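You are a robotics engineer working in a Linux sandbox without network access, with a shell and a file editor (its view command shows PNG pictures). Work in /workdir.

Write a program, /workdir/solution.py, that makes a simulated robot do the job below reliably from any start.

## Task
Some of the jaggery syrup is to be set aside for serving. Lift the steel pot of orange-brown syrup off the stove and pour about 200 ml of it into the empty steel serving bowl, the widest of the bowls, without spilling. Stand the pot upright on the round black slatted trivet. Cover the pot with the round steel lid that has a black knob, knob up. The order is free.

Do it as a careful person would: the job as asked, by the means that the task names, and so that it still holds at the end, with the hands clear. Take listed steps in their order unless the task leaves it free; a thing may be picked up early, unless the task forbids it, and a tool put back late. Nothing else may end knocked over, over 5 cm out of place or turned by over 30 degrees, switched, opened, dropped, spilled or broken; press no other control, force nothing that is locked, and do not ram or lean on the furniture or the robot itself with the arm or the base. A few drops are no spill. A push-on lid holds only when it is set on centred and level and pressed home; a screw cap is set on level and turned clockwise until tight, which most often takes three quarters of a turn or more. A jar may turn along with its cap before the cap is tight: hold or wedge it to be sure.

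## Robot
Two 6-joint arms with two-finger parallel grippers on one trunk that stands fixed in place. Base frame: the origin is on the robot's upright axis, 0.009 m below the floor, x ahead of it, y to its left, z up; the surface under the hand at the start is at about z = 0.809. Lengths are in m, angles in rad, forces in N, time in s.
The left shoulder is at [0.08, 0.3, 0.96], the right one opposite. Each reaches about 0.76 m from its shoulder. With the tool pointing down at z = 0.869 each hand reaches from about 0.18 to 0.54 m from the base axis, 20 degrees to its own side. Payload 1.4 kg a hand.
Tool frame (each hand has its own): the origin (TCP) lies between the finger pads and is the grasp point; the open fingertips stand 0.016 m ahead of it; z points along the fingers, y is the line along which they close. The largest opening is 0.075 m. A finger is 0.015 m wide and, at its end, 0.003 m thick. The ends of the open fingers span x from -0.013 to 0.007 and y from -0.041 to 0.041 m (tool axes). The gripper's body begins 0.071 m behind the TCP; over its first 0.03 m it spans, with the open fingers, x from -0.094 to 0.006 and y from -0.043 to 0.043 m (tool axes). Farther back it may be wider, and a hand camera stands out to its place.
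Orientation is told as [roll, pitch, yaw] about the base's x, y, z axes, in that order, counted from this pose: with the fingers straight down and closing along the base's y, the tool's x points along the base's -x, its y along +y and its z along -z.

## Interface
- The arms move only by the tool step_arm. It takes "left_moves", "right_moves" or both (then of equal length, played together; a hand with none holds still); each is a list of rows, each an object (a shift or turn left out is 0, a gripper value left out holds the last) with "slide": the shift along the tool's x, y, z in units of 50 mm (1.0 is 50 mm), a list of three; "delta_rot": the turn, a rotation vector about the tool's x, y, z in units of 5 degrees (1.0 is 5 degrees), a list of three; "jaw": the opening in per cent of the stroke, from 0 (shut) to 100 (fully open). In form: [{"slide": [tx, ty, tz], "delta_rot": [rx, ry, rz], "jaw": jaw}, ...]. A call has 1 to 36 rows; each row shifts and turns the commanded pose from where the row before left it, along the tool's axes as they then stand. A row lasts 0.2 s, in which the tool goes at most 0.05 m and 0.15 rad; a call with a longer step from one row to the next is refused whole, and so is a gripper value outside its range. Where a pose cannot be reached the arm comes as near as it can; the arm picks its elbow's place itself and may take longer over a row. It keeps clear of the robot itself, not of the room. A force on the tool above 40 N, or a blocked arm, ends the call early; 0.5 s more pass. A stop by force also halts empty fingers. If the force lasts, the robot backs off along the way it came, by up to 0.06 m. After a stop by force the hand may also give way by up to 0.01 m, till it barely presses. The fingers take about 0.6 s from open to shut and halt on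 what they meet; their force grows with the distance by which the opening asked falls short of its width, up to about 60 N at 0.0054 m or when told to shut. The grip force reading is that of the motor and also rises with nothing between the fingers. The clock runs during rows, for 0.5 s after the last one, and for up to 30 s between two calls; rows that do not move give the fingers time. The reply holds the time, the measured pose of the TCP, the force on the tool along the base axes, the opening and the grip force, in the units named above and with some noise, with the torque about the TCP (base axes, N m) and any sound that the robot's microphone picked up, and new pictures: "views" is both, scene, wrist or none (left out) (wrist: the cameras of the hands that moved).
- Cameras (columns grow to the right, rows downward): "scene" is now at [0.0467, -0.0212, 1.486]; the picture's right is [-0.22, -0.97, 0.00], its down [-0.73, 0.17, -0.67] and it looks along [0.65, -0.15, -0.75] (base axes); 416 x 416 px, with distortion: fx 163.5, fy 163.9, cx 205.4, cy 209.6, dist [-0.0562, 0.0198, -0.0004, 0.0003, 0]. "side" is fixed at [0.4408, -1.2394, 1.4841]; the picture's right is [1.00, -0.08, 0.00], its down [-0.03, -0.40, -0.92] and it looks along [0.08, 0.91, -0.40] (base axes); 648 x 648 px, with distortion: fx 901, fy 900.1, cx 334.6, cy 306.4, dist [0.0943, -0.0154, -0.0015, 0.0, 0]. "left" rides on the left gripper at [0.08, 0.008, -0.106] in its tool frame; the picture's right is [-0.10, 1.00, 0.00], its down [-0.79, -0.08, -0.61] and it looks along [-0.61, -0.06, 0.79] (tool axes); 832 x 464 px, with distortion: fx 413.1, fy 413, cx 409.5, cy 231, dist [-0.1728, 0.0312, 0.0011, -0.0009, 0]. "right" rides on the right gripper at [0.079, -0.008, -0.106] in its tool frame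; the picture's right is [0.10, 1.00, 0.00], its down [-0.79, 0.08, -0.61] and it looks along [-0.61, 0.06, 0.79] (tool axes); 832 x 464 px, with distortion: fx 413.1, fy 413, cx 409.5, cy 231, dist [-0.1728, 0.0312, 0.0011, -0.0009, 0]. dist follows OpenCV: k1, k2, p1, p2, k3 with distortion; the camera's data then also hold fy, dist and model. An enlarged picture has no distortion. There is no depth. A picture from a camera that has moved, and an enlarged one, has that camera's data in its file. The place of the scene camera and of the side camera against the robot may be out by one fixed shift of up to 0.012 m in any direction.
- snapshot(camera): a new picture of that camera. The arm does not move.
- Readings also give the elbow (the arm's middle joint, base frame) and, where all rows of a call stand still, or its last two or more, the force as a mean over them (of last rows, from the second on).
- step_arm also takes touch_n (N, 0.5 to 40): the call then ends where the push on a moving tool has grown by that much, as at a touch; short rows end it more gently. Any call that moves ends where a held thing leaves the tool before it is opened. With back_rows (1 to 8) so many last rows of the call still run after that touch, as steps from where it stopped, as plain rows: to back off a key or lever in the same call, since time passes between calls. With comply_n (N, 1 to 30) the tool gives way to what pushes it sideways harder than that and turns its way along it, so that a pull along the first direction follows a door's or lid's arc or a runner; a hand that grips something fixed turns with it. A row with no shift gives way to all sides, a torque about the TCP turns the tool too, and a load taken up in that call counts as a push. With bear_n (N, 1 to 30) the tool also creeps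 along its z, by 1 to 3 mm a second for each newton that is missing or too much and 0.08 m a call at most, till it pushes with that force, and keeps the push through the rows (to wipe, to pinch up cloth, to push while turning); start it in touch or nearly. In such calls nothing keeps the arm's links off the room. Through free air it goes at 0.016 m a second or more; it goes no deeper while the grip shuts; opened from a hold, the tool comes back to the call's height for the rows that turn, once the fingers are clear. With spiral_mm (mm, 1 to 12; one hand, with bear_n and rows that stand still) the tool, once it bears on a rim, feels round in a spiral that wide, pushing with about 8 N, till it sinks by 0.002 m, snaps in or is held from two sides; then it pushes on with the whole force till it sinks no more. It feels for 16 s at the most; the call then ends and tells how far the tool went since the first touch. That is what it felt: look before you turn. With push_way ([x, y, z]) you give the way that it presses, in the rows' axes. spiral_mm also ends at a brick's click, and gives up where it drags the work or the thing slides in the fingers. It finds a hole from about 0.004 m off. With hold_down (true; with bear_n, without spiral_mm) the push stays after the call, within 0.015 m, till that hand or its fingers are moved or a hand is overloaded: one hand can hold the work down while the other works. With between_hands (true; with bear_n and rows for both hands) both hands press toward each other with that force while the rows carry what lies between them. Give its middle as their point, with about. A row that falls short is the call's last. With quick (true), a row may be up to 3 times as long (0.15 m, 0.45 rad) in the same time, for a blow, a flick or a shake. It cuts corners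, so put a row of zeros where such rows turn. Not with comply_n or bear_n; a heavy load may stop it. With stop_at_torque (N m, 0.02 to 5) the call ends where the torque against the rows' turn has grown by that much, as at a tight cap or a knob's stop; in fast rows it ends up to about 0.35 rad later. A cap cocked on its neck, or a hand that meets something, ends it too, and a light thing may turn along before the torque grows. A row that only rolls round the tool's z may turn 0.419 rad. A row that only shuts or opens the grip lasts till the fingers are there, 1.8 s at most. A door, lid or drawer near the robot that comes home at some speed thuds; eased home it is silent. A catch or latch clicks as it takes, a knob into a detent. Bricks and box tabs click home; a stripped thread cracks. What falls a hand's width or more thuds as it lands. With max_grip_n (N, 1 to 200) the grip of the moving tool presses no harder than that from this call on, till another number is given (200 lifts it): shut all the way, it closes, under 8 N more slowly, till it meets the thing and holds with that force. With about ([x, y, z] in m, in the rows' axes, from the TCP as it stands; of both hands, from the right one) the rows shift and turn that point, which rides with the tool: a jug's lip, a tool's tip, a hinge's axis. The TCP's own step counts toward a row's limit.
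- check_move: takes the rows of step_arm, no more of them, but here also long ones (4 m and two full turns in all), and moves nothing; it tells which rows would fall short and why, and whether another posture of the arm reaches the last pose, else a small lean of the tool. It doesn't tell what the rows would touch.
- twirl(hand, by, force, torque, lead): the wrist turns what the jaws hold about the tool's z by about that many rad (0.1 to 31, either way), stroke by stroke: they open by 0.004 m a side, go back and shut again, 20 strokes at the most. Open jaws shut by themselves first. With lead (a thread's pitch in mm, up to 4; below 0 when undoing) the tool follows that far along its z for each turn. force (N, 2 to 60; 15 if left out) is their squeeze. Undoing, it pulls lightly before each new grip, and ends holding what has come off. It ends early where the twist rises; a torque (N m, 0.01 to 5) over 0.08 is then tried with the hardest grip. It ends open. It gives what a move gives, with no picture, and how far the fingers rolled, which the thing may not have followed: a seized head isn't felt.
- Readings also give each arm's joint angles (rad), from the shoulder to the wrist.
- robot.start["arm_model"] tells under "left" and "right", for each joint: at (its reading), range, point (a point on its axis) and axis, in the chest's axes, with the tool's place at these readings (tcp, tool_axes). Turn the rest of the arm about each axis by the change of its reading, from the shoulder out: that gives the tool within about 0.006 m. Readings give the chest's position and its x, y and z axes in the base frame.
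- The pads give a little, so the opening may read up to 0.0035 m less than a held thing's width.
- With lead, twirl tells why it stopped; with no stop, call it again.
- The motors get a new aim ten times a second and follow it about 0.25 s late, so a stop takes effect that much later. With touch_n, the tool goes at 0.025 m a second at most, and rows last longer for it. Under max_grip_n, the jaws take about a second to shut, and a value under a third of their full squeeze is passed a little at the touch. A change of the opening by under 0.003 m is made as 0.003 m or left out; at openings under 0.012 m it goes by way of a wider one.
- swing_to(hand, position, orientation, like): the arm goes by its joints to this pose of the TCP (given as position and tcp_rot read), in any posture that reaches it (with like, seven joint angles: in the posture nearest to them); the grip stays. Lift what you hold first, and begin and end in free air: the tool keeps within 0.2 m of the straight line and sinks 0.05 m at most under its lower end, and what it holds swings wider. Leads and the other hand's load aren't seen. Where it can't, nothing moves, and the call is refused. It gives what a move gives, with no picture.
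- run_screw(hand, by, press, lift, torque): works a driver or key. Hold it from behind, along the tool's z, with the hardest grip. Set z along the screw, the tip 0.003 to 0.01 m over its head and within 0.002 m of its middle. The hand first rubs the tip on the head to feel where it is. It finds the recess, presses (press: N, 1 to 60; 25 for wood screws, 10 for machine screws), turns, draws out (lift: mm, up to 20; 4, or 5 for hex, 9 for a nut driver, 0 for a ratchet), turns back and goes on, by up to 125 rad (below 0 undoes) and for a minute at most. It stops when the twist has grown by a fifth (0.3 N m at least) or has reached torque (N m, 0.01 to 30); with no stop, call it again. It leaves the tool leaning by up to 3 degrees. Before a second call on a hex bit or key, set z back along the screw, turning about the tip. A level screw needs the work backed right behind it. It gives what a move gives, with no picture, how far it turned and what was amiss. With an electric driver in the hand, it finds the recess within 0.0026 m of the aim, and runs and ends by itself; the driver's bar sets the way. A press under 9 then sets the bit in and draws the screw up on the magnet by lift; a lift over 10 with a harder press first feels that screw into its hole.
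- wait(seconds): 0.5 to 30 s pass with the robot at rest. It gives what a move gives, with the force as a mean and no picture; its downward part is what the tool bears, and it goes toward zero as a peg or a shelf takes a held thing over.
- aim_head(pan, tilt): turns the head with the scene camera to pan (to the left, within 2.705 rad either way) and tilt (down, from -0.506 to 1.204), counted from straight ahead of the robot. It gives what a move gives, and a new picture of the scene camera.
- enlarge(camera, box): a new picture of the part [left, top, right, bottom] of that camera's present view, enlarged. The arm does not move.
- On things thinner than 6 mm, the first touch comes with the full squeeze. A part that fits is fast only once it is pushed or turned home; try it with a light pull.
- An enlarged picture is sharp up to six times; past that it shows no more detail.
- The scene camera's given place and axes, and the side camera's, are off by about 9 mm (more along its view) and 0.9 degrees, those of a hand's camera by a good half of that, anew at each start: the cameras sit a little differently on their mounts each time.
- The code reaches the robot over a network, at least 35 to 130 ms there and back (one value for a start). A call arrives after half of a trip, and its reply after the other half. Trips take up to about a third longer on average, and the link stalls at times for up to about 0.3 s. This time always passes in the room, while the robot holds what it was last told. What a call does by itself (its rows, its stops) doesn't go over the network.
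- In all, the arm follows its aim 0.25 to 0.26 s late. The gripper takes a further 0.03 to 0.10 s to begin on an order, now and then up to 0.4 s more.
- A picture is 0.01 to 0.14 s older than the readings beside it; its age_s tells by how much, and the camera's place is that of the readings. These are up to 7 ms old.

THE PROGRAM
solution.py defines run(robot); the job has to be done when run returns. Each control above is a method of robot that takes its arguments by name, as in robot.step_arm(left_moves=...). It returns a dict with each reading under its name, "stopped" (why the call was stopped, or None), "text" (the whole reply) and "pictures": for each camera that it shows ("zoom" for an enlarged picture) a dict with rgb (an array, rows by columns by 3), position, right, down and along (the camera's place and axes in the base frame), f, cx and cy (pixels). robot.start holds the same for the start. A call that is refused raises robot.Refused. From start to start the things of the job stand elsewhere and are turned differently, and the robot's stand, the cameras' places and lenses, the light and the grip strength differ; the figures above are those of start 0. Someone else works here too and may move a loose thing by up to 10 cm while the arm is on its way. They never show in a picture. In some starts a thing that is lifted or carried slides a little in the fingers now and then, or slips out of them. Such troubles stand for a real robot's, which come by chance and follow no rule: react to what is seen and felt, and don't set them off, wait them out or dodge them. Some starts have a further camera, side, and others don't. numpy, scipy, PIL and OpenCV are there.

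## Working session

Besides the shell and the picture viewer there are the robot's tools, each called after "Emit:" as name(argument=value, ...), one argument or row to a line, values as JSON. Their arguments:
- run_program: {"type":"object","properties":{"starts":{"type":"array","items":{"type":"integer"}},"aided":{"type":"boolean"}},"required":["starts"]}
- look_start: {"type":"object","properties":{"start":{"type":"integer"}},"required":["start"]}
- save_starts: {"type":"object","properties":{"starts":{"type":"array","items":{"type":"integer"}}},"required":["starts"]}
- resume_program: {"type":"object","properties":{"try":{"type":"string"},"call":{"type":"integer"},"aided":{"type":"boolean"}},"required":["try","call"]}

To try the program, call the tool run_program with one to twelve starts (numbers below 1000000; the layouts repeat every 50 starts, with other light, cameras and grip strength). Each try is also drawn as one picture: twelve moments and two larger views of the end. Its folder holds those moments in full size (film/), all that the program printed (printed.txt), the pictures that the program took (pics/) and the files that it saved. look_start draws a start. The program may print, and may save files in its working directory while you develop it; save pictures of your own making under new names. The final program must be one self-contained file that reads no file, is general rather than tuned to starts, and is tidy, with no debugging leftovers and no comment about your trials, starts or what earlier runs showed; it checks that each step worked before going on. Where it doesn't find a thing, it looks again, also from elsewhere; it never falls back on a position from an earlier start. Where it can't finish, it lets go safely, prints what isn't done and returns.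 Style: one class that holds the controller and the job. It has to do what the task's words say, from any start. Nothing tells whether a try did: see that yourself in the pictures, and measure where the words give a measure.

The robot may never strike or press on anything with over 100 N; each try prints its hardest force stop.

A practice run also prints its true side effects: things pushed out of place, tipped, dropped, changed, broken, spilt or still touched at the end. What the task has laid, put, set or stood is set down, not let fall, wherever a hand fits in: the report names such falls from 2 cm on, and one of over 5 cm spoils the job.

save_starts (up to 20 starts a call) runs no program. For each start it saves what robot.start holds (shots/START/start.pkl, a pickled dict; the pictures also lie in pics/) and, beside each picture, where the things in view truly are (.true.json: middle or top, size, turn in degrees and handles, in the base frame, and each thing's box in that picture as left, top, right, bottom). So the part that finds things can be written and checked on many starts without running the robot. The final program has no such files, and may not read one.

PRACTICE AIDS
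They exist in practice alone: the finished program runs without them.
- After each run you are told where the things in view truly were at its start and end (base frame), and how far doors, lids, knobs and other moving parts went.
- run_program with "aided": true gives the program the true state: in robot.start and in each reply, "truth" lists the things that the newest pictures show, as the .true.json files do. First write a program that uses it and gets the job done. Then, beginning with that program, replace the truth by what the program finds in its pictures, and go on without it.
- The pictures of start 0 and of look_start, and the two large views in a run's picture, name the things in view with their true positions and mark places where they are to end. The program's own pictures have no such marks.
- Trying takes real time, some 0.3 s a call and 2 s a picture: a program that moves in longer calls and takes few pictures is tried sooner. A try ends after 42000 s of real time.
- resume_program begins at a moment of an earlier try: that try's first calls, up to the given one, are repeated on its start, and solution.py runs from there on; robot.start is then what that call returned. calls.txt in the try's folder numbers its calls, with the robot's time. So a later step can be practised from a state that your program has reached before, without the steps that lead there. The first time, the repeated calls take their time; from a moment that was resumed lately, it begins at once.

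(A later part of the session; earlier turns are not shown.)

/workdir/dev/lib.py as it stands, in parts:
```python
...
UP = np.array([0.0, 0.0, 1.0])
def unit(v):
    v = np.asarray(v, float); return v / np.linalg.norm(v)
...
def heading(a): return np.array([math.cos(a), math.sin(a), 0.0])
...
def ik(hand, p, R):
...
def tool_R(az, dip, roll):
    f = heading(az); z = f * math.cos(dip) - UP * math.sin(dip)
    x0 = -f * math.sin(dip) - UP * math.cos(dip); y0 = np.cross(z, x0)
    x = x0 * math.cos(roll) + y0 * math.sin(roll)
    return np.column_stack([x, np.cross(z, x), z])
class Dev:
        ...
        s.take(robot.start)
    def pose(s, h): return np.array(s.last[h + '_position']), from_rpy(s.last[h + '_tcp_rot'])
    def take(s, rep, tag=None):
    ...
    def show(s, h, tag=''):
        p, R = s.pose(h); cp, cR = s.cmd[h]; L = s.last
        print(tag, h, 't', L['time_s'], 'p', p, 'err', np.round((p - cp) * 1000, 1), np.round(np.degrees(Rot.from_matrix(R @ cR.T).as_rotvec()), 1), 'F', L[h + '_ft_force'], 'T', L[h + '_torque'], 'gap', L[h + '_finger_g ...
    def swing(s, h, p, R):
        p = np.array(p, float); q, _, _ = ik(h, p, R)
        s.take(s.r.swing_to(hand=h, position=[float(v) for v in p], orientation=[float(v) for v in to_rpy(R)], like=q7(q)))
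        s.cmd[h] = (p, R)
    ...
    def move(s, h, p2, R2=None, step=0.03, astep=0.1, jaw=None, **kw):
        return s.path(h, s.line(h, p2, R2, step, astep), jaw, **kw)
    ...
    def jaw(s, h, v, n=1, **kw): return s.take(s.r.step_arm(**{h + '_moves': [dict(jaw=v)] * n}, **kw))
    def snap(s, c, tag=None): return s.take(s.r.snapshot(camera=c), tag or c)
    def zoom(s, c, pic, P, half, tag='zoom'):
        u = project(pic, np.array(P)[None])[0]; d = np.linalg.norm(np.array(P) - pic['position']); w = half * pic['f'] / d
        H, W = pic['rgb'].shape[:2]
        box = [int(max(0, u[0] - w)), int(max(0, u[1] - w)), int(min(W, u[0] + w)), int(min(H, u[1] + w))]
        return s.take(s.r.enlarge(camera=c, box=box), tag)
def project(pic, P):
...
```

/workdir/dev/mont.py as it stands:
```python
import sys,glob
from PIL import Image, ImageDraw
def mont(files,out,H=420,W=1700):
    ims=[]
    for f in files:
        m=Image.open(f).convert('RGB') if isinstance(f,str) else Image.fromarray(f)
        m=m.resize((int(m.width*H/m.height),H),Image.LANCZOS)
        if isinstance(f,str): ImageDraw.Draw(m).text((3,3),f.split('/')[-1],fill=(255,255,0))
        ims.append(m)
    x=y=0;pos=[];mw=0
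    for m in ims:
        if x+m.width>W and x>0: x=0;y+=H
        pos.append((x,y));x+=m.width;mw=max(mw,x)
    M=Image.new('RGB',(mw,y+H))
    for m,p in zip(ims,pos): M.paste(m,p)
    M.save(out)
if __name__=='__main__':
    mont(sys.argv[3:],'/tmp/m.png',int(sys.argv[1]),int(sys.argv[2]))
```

Emit:
run_program(
  starts=[2],
  aided=true,
)

```text
start 2: the program ran to its end; ended at 18 s after 18 calls; force stops 0; side effects: syrup pot is still touched; picture: runs/004_start2/film.png
truly, at the start (base frame, m): steel pot middle [0.781, 0.081, 0.987], turned -87.0 degrees; steel serving bowl middle [0.441, -0.152, 0.832], turned -23.0 degrees; trivet middle [0.545, 0.074, 0.812], turned -144.0 degrees; steel pot lid middle [0.48, 0.284, 0.818], turned -87.0 degrees; right burner knob middle [0.654, -0.317, 0.86], turned to 0.0 degrees (shut 0.0, open 170.0); wire strainer middle [0.604, 0.434, 0.829], turned -84.0 degrees; rear burner knob middle [0.644, -0.152, 0.86], turned to 0.0 degrees (shut 0.0, open 170.0); pot tongs middle [0.711, 0.344, 0.81], turned -79.0 degrees; tongs arm middle [0.73, 0.333, 0.812], turned to 9.0 degrees (shut 0.0, open 32.0); left burner knob middle [0.635, 0.012, 0.86], turned to 0.0 degrees (shut 0.0, open 170.0); pan support middle [0.806, -0.368, 0.929], turned -87.0 degrees; burner head middle [0.806, -0.368, 0.922], turned -87.0 degrees; pressure cooker middle [0.786, -0.429, 1.008], turned -109.0 degrees; burner head middle [0.781, 0.081, 0.922], turned -87.0 degrees; pan support middle [0.782, 0.079, 0.929], turned -87.0 degrees; small steel bowl middle [0.805, 0.468, 0.824], turned -87.0 degrees
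truly, at the end (base frame, m): steel pot middle [0.779, 0.08, 0.997], turned -88.0 degrees; steel serving bowl middle [0.441, -0.152, 0.832], turned -23.0 degrees; trivet middle [0.545, 0.074, 0.812], turned -144.0 degrees; steel pot lid middle [0.48, 0.284, 0.818], turned -87.0 degrees; burner head middle [0.781, 0.081, 0.922], turned -87.0 degrees; pan support middle [0.781, 0.079, 0.929], turned -87.0 degrees; left burner knob middle [0.635, 0.012, 0.86], turned to 0.0 degrees (shut 0.0, open 170.0); right burner knob middle [0.654, -0.317, 0.86], turned to 0.0 degrees (shut 0.0, open 170.0); rear burner knob middle [0.644, -0.152, 0.86], turned to 0.0 degrees (shut 0.0, open 170.0); pot tongs middle [0.711, 0.344, 0.81], turned -79.0 degrees; burner head middle [0.899, -0.138, 0.922], turned -87.0 degrees; tongs arm middle [0.73, 0.333, 0.812], turned to 9.0 degrees (shut 0.0, open 32.0); pan support middle [0.899, -0.139, 0.929], turned -87.0 degrees; pan support middle [0.806, -0.368, 0.929], turned -87.0 degrees; burner head middle [0.806, -0.368, 0.922], turned -87.0 degrees; pressure cooker middle [0.786, -0.429, 1.008], turned -109.0 degrees
truly, parts that move: right burner knob turns from 0 (shut) to 170 (open) degrees: 0 at the start, 0 to 0 on the way, 0 at the end; rear burner knob turns from 0 (shut) to 170 (open) degrees: 0 at the start, 0 to 0 on the way, 0 at the end; tongs arm turns from 0 (shut) to 32 (open) degrees: 9 at the start, 9 to 9 on the way, 9 at the end; left burner knob turns from 0 (shut) to 170 (open) degrees: 0 at the start, 0 to 0 on the way, 0 at the end
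near left t 4.0 p [0.6543 0.1164 1.0377] err [-4.6 -1.7  4.3] [-0.4 -0.4  0.1] F [-10.9, 2.5, -0.8] T [-0.07, -0.06, 0.07] gap 0.0304 0.1 q [0.396, 0.539, 0.0, 1.63, -0.344, 1.669, -1.539]
at left t 5.8 p [0.6966 0.1053 1.027 ] err [-2.9 -0.4  5. ] [-0.5 -0.4  0.2] F [-6.6, 1.9, -1.1] T [-0.09, -0.06, 0.08] gap 0.0304 0.0 q [0.386, 0.717, 0.0, 1.382, -0.278, 1.66, -1.539]
{'name': 'steel pot', 'centre': [0.781, 0.081, 0.987], 'size': [0.18, 0.18, 0.074], 'yaw': -87.0, 'tilt': 0, 'foot_top_z': [0.95, 1.024]}
shut left t 7.2 p [0.6977 0.1041 1.0291] err [-1.8 -1.6  7.1] [-1.4 -1.   0.1] F [-3.3, 1.9, -0.1] T [-0.22, -0.32, 0.12] gap 0.0026 51.8 q [0.386, 0.719, 0.0, 1.381, -0.29, 1.656, -1.531]
{'name': 'steel pot', 'centre': [0.781, 0.08, 0.991], 'size': [0.18, 0.18, 0.074], 'yaw': -88.0, 'tilt': 4, 'foot_top_z': [0.945, 1.038]}
lift left t 8.6 p [0.6983 0.1035 1.0333] err [-1.2 -2.2 -3.7] [-0.9 -0.1  0.1] F [-3.2, 1.0, -3.0] T [-0.25, -0.35, 0.03] gap 0.0026 52.6 q [0.386, 0.719, 0.0, 1.349, -0.241, 1.656, -1.531]
{'name': 'steel pot', 'centre': [0.782, 0.08, 0.993], 'size': [0.18, 0.18, 0.074], 'yaw': -88.0, 'tilt': 6, 'foot_top_z': [0.943, 1.042]}
lift left t 9.9 p [0.6988 0.1029 1.0371] err [ -0.7  -2.8 -14.9] [-0.7  0.9  0.1] F [2.4, -1.2, -3.0] T [-0.2, -0.36, 0.06] gap 0.0026 52.7 q [0.386, 0.717, 0.0, 1.318, -0.19, 1.656, -1.531]
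{'name': 'steel pot', 'centre': [0.782, 0.08, 0.994], 'size': [0.18, 0.18, 0.074], 'yaw': -88.0, 'tilt': 7, 'foot_top_z': [0.942, 1.046]}
lift left t 11.3 p [0.6994 0.1032 1.0408] err [ -0.1  -2.5 -26.2] [-0.1  2.   0.1] F [-0.6, 0.2, -3.2] T [-0.22, -0.32, 0.07] gap 0.0026 51.8 q [0.386, 0.717, 0.0, 1.283, -0.133, 1.655, -1.531]
{'name': 'steel pot', 'centre': [0.781, 0.08, 0.995], 'size': [0.18, 0.18, 0.074], 'yaw': -88.0, 'tilt': 8, 'foot_top_z': [0.94, 1.05]}
lift left t 12.6 p [0.6992 0.1029 1.0461] err [ -0.3  -2.8 -35.9] [0.5 3.7 0.1] F [-3.1, 0.3, -6.3] T [-0.19, -0.32, 0.1] gap 0.0026 52.1 q [0.386, 0.717, 0.0, 1.232, -0.052, 1.653, -1.531]
{'name': 'steel pot', 'centre': [0.779, 0.08, 0.997], 'size': [0.18, 0.18, 0.074], 'yaw': -88.0, 'tilt': 10, 'foot_top_z': [0.938, 1.056]}
wait left t 18.3 p [0.6991 0.1029 1.046 ] err [ -0.4  -2.8 -36. ] [0.5 3.7 0.1] F [-1.0, -0.9, -4.8] T [-0.19, -0.14, -0.03] gap 0.0026 52.5 q [0.386, 0.717, 0.0, 1.232, -0.052, 1.653, -1.531]
{'name': 'steel pot', 'centre': [0.779, 0.08, 0.997], 'size': [0.18, 0.18, 0.074], 'yaw': -88.0, 'tilt': 10, 'foot_top_z': [0.938, 1.056]}
```

```bash
cd /workdir; python3 dev/mont.py 400 1700 $(ls runs/004_start2/pics/*.png | grep -v 000_)
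```

```text
(no output)
```

View /tmp/m.png

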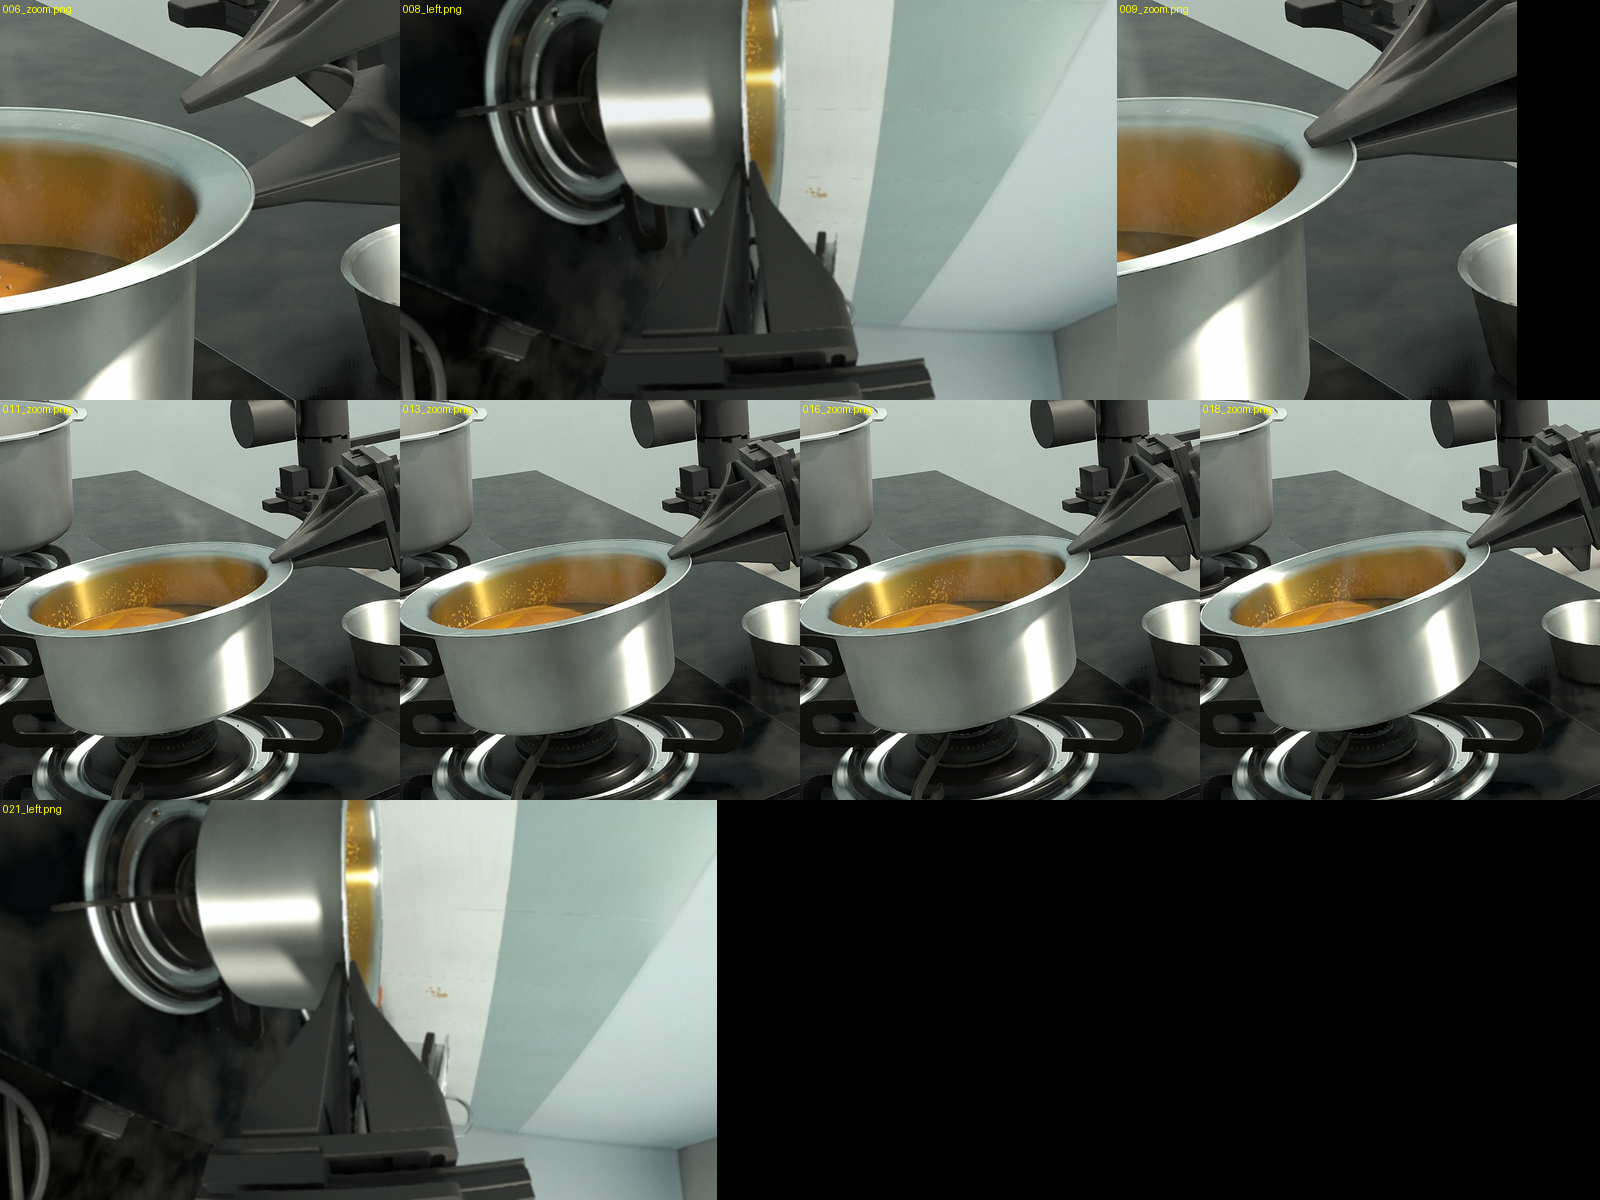

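```bash
cd /workdir/dev; python3 - <<'E'
s=open('lib.py').read()
s=s.replace("""'q', L[h + '_joint angles'])""","""'q', np.delete(L[h + '_joint angles'], 2), 'dq', np.round(np.degrees(ik(h, p, R)[0] - ik(h, cp, cR)[0]), 1))
    def tp(s, n='steel pot'):
        t = s.truth[n]; print('    TRUE', n, t['centre'], 'yaw', t['yaw'], 'tilt', t['tilt'], t['foot_top_z'])""")
open('lib.py','w').write(s)
E
cat > e2.py <<'E'
def run(robot):
    np.set_printoptions(precision=4, suppress=True, linewidth=200)
    D = Dev(robot); T = D.truth
    pot = np.array(T['steel pot']['centre'])
    side = robot.start['pictures']['side']
    h = 'left'
    D.move(h, [0.36, 0.3, 0.98])
    D.move('right', [0.30, -0.5, 1.0], tool_R(-0.6, 1.4, 0))
    az = math.atan2(pot[1] - 0.3, pot[0] - 0.06); top = pot + [0, 0, 0.030]
    R = tool_R(az, math.radians(12), math.pi / 2)
    g = top - heading(az) * 0.089
    D.swing(h, g - R[:, 2] * 0.12, R)
    D.move(h, g - R[:, 2] * 0.04, jaw=40)
    D.move(h, g + R[:, 2] * 0.008, step=0.008); D.show(h, 'at')
    D.jaw(h, 0, 2); D.show(h, 'shut'); D.snap(h); D.tp()
    for k in range(1, 6):
        D.move(h, D.cmd[h][0] + [0, 0, 0.025], tool_R(az, math.radians(12 - 2.5 * k), math.pi / 2), step=0.005); D.show(h, 'lift')
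        D.snap(h); D.tp()
    D.zoom('side', side, g + heading(az) * 0.05 + [0, 0, 0.03], 0.15, 'sidegrip')
    D.take(robot.wait(seconds=20)); D.show(h, 'wait'); D.snap(h); D.tp()
    D.move(h, D.cmd[h][0] - heading(az) * 0.1, step=0.01); D.show(h, 'back'); D.snap(h); D.tp()
    for k in range(1, 4):
        D.move(h, D.cmd[h][0], tool_R(az, math.radians(-0.5), math.pi / 2 - math.radians(7 * k)), astep=0.02); D.show(h, 'roll'); D.snap(h); D.tp()
    D.take(robot.wait(seconds=20)); D.show(h, 'wait'); D.snap(h); D.tp()
    D.zoom('side', side, np.array(T['steel pot']['centre']), 0.15, 'sidegrip')
E
cat lib.py e2.py > ../solution.py
```

```text
(no output)
```

Emit:
run_program(
  starts=[2],
  aided=true,
)

```text
start 2: the program ran to its end; ended at 69 s after 31 calls; force stops 0; side effects: syrup pot is still touched; syrup pot was dragged, not carried; picture: runs/005_start2/film.png
truly, at the start (base frame, m): steel pot middle [0.781, 0.081, 0.987], turned -87.0 degrees; steel serving bowl middle [0.441, -0.152, 0.832], turned -23.0 degrees; trivet middle [0.545, 0.074, 0.812], turned -144.0 degrees; steel pot lid middle [0.48, 0.284, 0.818], turned -87.0 degrees; right burner knob middle [0.654, -0.317, 0.86], turned to 0.0 degrees (shut 0.0, open 170.0); wire strainer middle [0.604, 0.434, 0.829], turned -84.0 degrees; rear burner knob middle [0.644, -0.152, 0.86], turned to 0.0 degrees (shut 0.0, open 170.0); pot tongs middle [0.711, 0.344, 0.81], turned -79.0 degrees; tongs arm middle [0.73, 0.333, 0.812], turned to 9.0 degrees (shut 0.0, open 32.0); left burner knob middle [0.635, 0.012, 0.86], turned to 0.0 degrees (shut 0.0, open 170.0); pan support middle [0.806, -0.368, 0.929], turned -87.0 degrees; burner head middle [0.806, -0.368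, 0.922], turned -87.0 degrees; pressure cooker middle [0.786, -0.429, 1.008], turned -109.0 degrees; burner head middle [0.781, 0.081, 0.922], turned -87.0 degrees; pan support middle [0.782, 0.079, 0.929], turned -87.0 degrees; small steel bowl middle [0.805, 0.468, 0.824], turned -87.0 degrees
truly, at the end (base frame, m): steel pot middle [0.681, 0.115, 1.0], turned -82.0 degrees; steel serving bowl middle [0.441, -0.152, 0.832], turned -23.0 degrees; trivet middle [0.545, 0.074, 0.812], turned -144.0 degrees; steel pot lid middle [0.48, 0.284, 0.818], turned -87.0 degrees; burner head middle [0.781, 0.081, 0.922], turned -87.0 degrees; left burner knob middle [0.635, 0.012, 0.86], turned to 0.0 degrees (shut 0.0, open 170.0); pan support middle [0.781, 0.077, 0.929], turned -90.0 degrees; pot tongs middle [0.711, 0.344, 0.81], turned -79.0 degrees; tongs arm middle [0.73, 0.333, 0.812], turned to 9.0 degrees (shut 0.0, open 32.0); rear burner knob middle [0.644, -0.152, 0.86], turned to 0.0 degrees (shut 0.0, open 170.0); wire strainer middle [0.604, 0.434, 0.829], turned -84.0 degrees; right burner knob middle [0.654, -0.317, 0.86], turned to 0.0 degrees (shut 0.0, open 170.0); burner head middle [0.899, -0.138, 0.922], turned -87.0 degrees; pan support middle [0.899, -0.139, 0.929], turned -87.0 degrees
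truly, parts that move: right burner knob turns from 0 (shut) to 170 (open) degrees: 0 at the start, 0 to 0 on the way, 0 at the end; rear burner knob turns from 0 (shut) to 170 (open) degrees: 0 at the start, 0 to 0 on the way, 0 at the end; tongs arm turns from 0 (shut) to 32 (open) degrees: 9 at the start, 9 to 9 on the way, 9 at the end; left burner knob turns from 0 (shut) to 170 (open) degrees: 0 at the start, 0 to 0 on the way, 0 at the end
6  0.744  1.358 -0.319  1.658 -1.538] dq [0.2 3.  1.3 3.3 0.  1.5]
    TRUE steel pot [0.784, 0.079, 0.991] yaw -88.0 tilt 5 [0.944, 1.038]
lift left t 16.6 p [0.704  0.1024 1.0345] err [  0.7  -2.2 -80.8] [ 2.6 10.8 -0.2] F [-5.8, 1.8, -6.5] T [-0.01, 0.18, 0.05] gap 0.0026 52.4 q [ 0.382  0.738  1.335 -0.274  1.653 -1.538] dq [ 0.1  3.6  1.9  5.7 -0.3  1.6]
    TRUE steel pot [0.783, 0.079, 0.993] yaw -89.0 tilt 6 [0.943, 1.042]
lift left t 18.4 p [0.7041 0.1019 1.0386] err [   0.8   -2.7 -101.7] [ 3.6 14.1 -0.3] F [-2.2, 0.7, -8.9] T [-0.04, 0.16, 0.04] gap 0.0026 52.2 q [ 0.384  0.735  1.307 -0.225  1.651 -1.539] dq [ 0.1  3.9  2.8  8.  -0.4  1.9]
    TRUE steel pot [0.783, 0.079, 0.994] yaw -89.0 tilt 7 [0.942, 1.046]
wait left t 39.2 p [0.7041 0.1019 1.0386] err [   0.8   -2.7 -101.7] [ 3.6 14.1 -0.3] F [-1.1, 0.3, -8.7] T [-0.03, 0.25, -0.04] gap 0.0026 52.2 q [ 0.384  0.735  1.307 -0.225  1.651 -1.539] dq [ 0.1  3.9  2.8  8.  -0.4  1.9]
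    TRUE steel pot [0.783, 0.079, 0.994] yaw -89.0 tilt 7 [0.942, 1.046]
back left t 41.9 p [0.608  0.1322 1.0412] err [  0.4  -1.5 -99.1] [ 4.4 16.4 -0.6] F [6.0, -2.4, -6.7] T [0.08, 0.54, 0.01] gap 0.0026 51.9 q [ 0.4    0.356  1.854 -0.349  1.658 -1.532] dq [-0.2  4.2  1.2 11.7 -1.1  2.3]
    TRUE steel pot [0.686, 0.112, 0.994] yaw -89.0 tilt 9 [0.938, 1.051]
roll left t 44.0 p [0.6058 0.1339 1.0412] err [ -1.8   0.2 -99.1] [ 5.5 15.5 -0.2] F [2.9, 0.4, -8.4] T [0.18, 0.36, -0.03] gap 0.0026 52.2 q [ 0.4    0.347  1.857 -0.356  1.67  -1.435] dq [-0.1  4.1  2.2 10.2 -0.4  0.9]
    TRUE steel pot [0.684, 0.113, 0.995] yaw -87.0 tilt 8 [0.945, 1.045]
roll left t 46.2 p [0.6044 0.1364 1.0426] err [ -3.2   2.7 -97.7] [ 5.5 14.8  0.4] F [-0.2, 1.0, -9.3] T [0.2, 0.27, 0.01] gap 0.0026 52.3 q [ 0.398  0.339  1.852 -0.349  1.679 -1.314] dq [-0.1  3.9  2.8  9.2  0.2  0.7]
    TRUE steel pot [0.682, 0.114, 0.997] yaw -85.0 tilt 11 [0.937, 1.057]
roll left t 48.3 p [0.6036 0.1382 1.0453] err [ -4.    4.5 -95. ] [ 5.6 14.5  0.7] F [-0.6, -0.1, -8.8] T [0.22, 0.27, 0.07] gap 0.0026 52.2 q [ 0.394  0.328  1.84  -0.335  1.681 -1.197] dq [-0.1  3.6  2.8  9.2  0.6  0.5]
    TRUE steel pot [0.681, 0.115, 1.0] yaw -82.0 tilt 17 [0.928, 1.072]
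wait left t 69.0 p [0.6037 0.1382 1.0452] err [ -3.9   4.5 -95.1] [ 5.6 14.5  0.7] F [0.6, 0.2, -8.8] T [0.22, 0.27, 0.03] gap 0.0026 51.6 q [ 0.393  0.328  1.84  -0.335  1.681 -1.197] dq [-0.1  3.7  2.8  9.2  0.6  0.5]
    TRUE steel pot [0.681, 0.115, 1.0] yaw -82.0 tilt 17 [0.928, 1.072]
```

```bash
cd /workdir; head -9 runs/005_start2/printed.txt; ls runs/005_start2/pics/*.png | tr '\n' ' '; python3 dev/mont.py 300 1700 $(ls runs/005_start2/pics/*.png | grep -v 000_ | sed -n '1p;6,9p;13,14p')
```

```text
at left t 8.5 p [0.7015 0.1029 1.0204] err [-1.8 -1.7  5.1] [-0.5 -0.6  0.2] F [-7.4, 2.8, -0.1] T [-0.04, -0.05, 0.02] gap 0.0304 0.1 q [ 0.386  0.75   1.405 -0.387  1.663 -1.548] dq [ 0.3 -0.5  0.4 -0.6  0.4  0.3]
shut left t 9.7 p [0.7023 0.1022 1.023 ] err [-1.  -2.4  7.7] [-1.1 -1.2  0.2] F [-4.8, 1.5, -0.7] T [-0.22, -0.38, 0.04] gap 0.0026 51.6 q [ 0.386  0.752  1.4   -0.396  1.662 -1.541] dq [ 0.3 -0.4  0.2 -1.2  0.4  0.7]
    TRUE steel pot [0.784, 0.079, 0.99] yaw -88.0 tilt 3 [0.946, 1.033]
lift left t 11.4 p [0.7024 0.1024 1.0248] err [ -0.9  -2.2 -15.5] [-0.4  1.4  0.2] F [-0.3, -1.1, -1.7] T [-0.18, -0.19, 0.0] gap 0.0026 52.1 q [ 0.386  0.75   1.396 -0.389  1.662 -1.539] dq [ 0.3  1.   0.7 -0.4  0.3  1. ]
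    TRUE steel pot [0.784, 0.079, 0.99] yaw -88.0 tilt 3 [0.946, 1.033]
lift left t 13.2 p [0.7027 0.1023 1.0274] err [ -0.6  -2.3 -37.9] [0.5 4.3 0.2] F [2.9, -1.3, -1.1] T [-0.1, -0.05, 0.04] gap 0.0026 51.8 q [ 0.386  0.747  1.381 -0.358  1.662 -1.539] dq [0.3 2.1 1.  1.2 0.2 1.2]
    TRUE steel pot [0.784, 0.079, 0.991] yaw -88.0 tilt 4 [0.945, 1.036]
lift left t 14.9 p [0.7033 0.1021 1.031 ] err [ -0.   -2.5 -59.3] [1.4 7.5 0. ] F [-0.3, -0.6, -6.2] T [-0.15, -0.08, 0.02] gap 0.0026 51.5 q [ 0.386  0.744  1.358 -0.319  1.658 -1.538] dq [0.2 3.  1.3 3.3 0.  1.5]
    TRUE steel pot [0.784, 0.079, 0.991] yaw -88.0 tilt 5 [0.944, 1.038]
runs/005_start2/pics/000_left.png runs/005_start2/pics/000_right.png runs/005_start2/pics/000_scene.png runs/005_start2/pics/000_side.png runs/005_start2/pics/008_left.png runs/005_start2/pics/011_left.png runs/005_start2/pics/013_left.png runs/005_start2/pics/015_left.png runs/005_start2/pics/018_left.png runs/005_start2/pics/020_left.png runs/005_start2/pics/021_zoom.png runs/005_start2/pics/024_left.png runs/005_start2/pics/026_left.png runs/005_start2/pics/028_left.png runs/005_start2/pics/031_left.png runs/005_start2/pics/033_left.png runs/005_start2/pics/036_left.png runs/005_start2/pics/037_zoom.png 
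```

View /tmp/m.png

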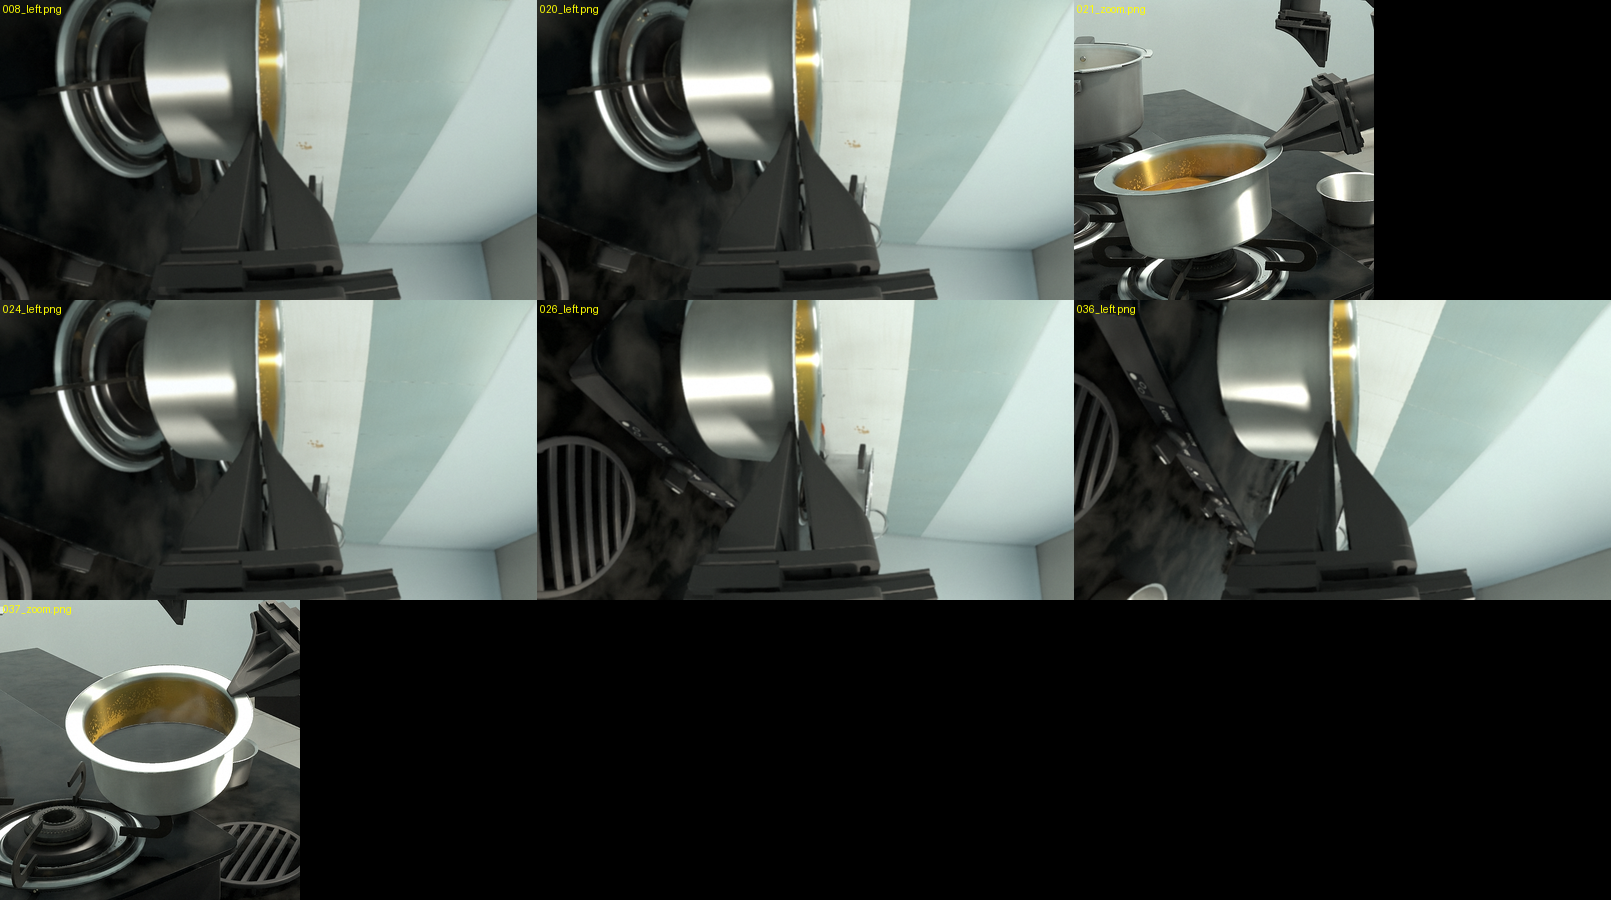

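```bash
cd /workdir/dev; cat > geo.py <<'E'
from lib import *
from scipy import ndimage as ndi
from scipy.optimize import least_squares
from mont import mont
def load(f):
    d=pickle.load(open(f,'rb')); return list(d['pictures'].values())[0], d
def ring(c,r,n=UP,N=120):
    a=np.linspace(0,2*np.pi,N,endpoint=False); u=unit(np.cross([0,1,0],n)); v=np.cross(n,u)
    return c+r*(np.cos(a)[:,None]*u+np.sin(a)[:,None]*v)
def edges(pic,c,r,n,w):
    g=cv2.GaussianBlur(pic['rgb'].astype(np.float32),(0,0),0.7)
    p=project(pic,ring(c,r,n)); t=np.roll(p,-1,0)-np.roll(p,1,0); nn=np.stack([t[:,1],-t[:,0]],1); nn/=np.linalg.norm(nn,axis=1)[:,None]
    s=np.arange(-w,w+.01,0.25); q=p[:,None]+nn[:,None]*s[None,:,None]
    v=np.stack([ndi.map_coordinates(g[...,k],[q[...,1],q[...,0]],order=3,mode='nearest') for k in range(3)],-1)
    e=np.linalg.norm(np.gradient(v,axis=1),axis=2); i=e.argmax(1)
    return q[np.arange(len(p)),i],nn,e.max(1),e[:,len(s)//2]
def fit(pic,c,r,tilt=True):
    g=cv2.GaussianBlur(pic['rgb'].astype(np.float32).mean(2),(0,0),1.5); gy,gx=np.gradient(g)
    best=(-1,c)
    for a in np.arange(-.03,.03,.001):
      for b in np.arange(-.03,.03,.001):
        cc=c+a*pic['right']+b*pic['down']; p=project(pic,ring(cc,r)); t=np.roll(p,-1,0)-np.roll(p,1,0); t/=np.linalg.norm(t,axis=1)[:,None]
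        i=np.clip(np.round(p).astype(int),0,g.shape[0]-1); sc=np.sqrt(np.abs(gx[i[:,1],i[:,0]]*t[:,1]-gy[i[:,1],i[:,0]]*t[:,0])).sum()
        if sc>best[0]: best=(sc,cc)
    x=np.r_[best[1],0,0]
    for w in (5,3,2,1.5,1.5):
        q,nn,e,_=edges(pic,x[:3],r,unit([x[3],x[4],1]),w)
        f=lambda x: np.r_[((project(pic,ring(x[:3],r,unit([x[3],x[4],1])))-q)*nn).sum(1),x[3:]*(1 if tilt else 1e4)]
        x=least_squares(f,x,loss='cauchy',f_scale=0.3,x_scale=0.001).x
    return x[:3],unit([x[3],x[4],1]),np.median(np.abs(f(x)))
if __name__=='__main__':
  out=[]
  R='../runs/003_start2/'
  POT=[(0.09,0),(0.0735,-0.004),(0.069,-0.07),(0.070,-0.045)]
  BOWL=[(0.064,0),(0.0585,-0.002),(0.048,-0.05),(0.044,-0.054)]
  LID=[(0.091,0),(0.069,0),(0.064,-0.004),(0.0125,0.022),(0.0125,0.014)]
  for f,name,dz,rings in (('d01_pot','steel pot',0.037,POT),('d05_sidepot','steel pot',0.037,POT),('d02_bowl','steel serving bowl',0.0275,BOWL),('d07_sidebowl','steel serving bowl',0.0275,BOWL),('d03_lid','steel pot lid',-0.009,LID),('d06_sidelid','steel pot lid',-0.009,LID),('d04_tri','trivet',0.0075,[(0.0765,0),(0.0705,0)])):
    pic,d=load(R+f+'.pkl'); c0=np.array(d['known'][name]['centre'])+[0,0,dz]
    c,n,e=fit(pic,c0,rings[0][0]); print(f,pic['rgb'].shape,np.round((c-c0)*1000,1),np.round(np.degrees(n[:2]),2),round(e,2),'range ratio',np.linalg.norm(c-pic['position'])/np.linalg.norm(c0-pic['position']))
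    S=2; im=cv2.resize(pic['rgb'],None,fx=S,fy=S,interpolation=cv2.INTER_CUBIC)
    for r,h in rings:
        for p in project(pic,ring(c+n*h,r,n,60)): cv2.circle(im,tuple(np.round((p+.5)*S-.5).astype(int).tolist()),1,(255,0,255),-1)
    out.append(im)
  mont(out[:6],'/tmp/m.png',640,1930)
E
python3 geo.py
```

```text
d01_pot (416, 416, 3) [-14.4  -0.4 -15.3] [ 0.08 -0.41] 0.24 range ratio 0.9955923093845829
d05_sidepot (648, 648, 3) [-15.5  -0.7   5.5] [0.28 1.3 ] 0.05 range ratio 1.0054727127268213
d02_bowl (416, 416, 3) [-10.5   2.4 -21.4] [-0.09 -0.28] 0.0 range ratio 1.0160828714477346
d07_sidebowl (648, 648, 3) [-18.7  -3.    7.9] [0.23 1.24] 0.21 range ratio 1.0083689589711515
d03_lid (416, 416, 3) [-15.3  -0.9  -5.4] [ 0.01 -0.55] 0.01 range ratio 0.9957681993486817
d06_sidelid (648, 648, 3) [-9.4  0.5  8.6] [0.22 1.13] 0.02 range ratio 1.001483600249134
d04_tri (416, 416, 3) [ -9.5   2.9 -18.8] [ 0.38 -0.56] 0.13 range ratio 1.0117477521178524
```

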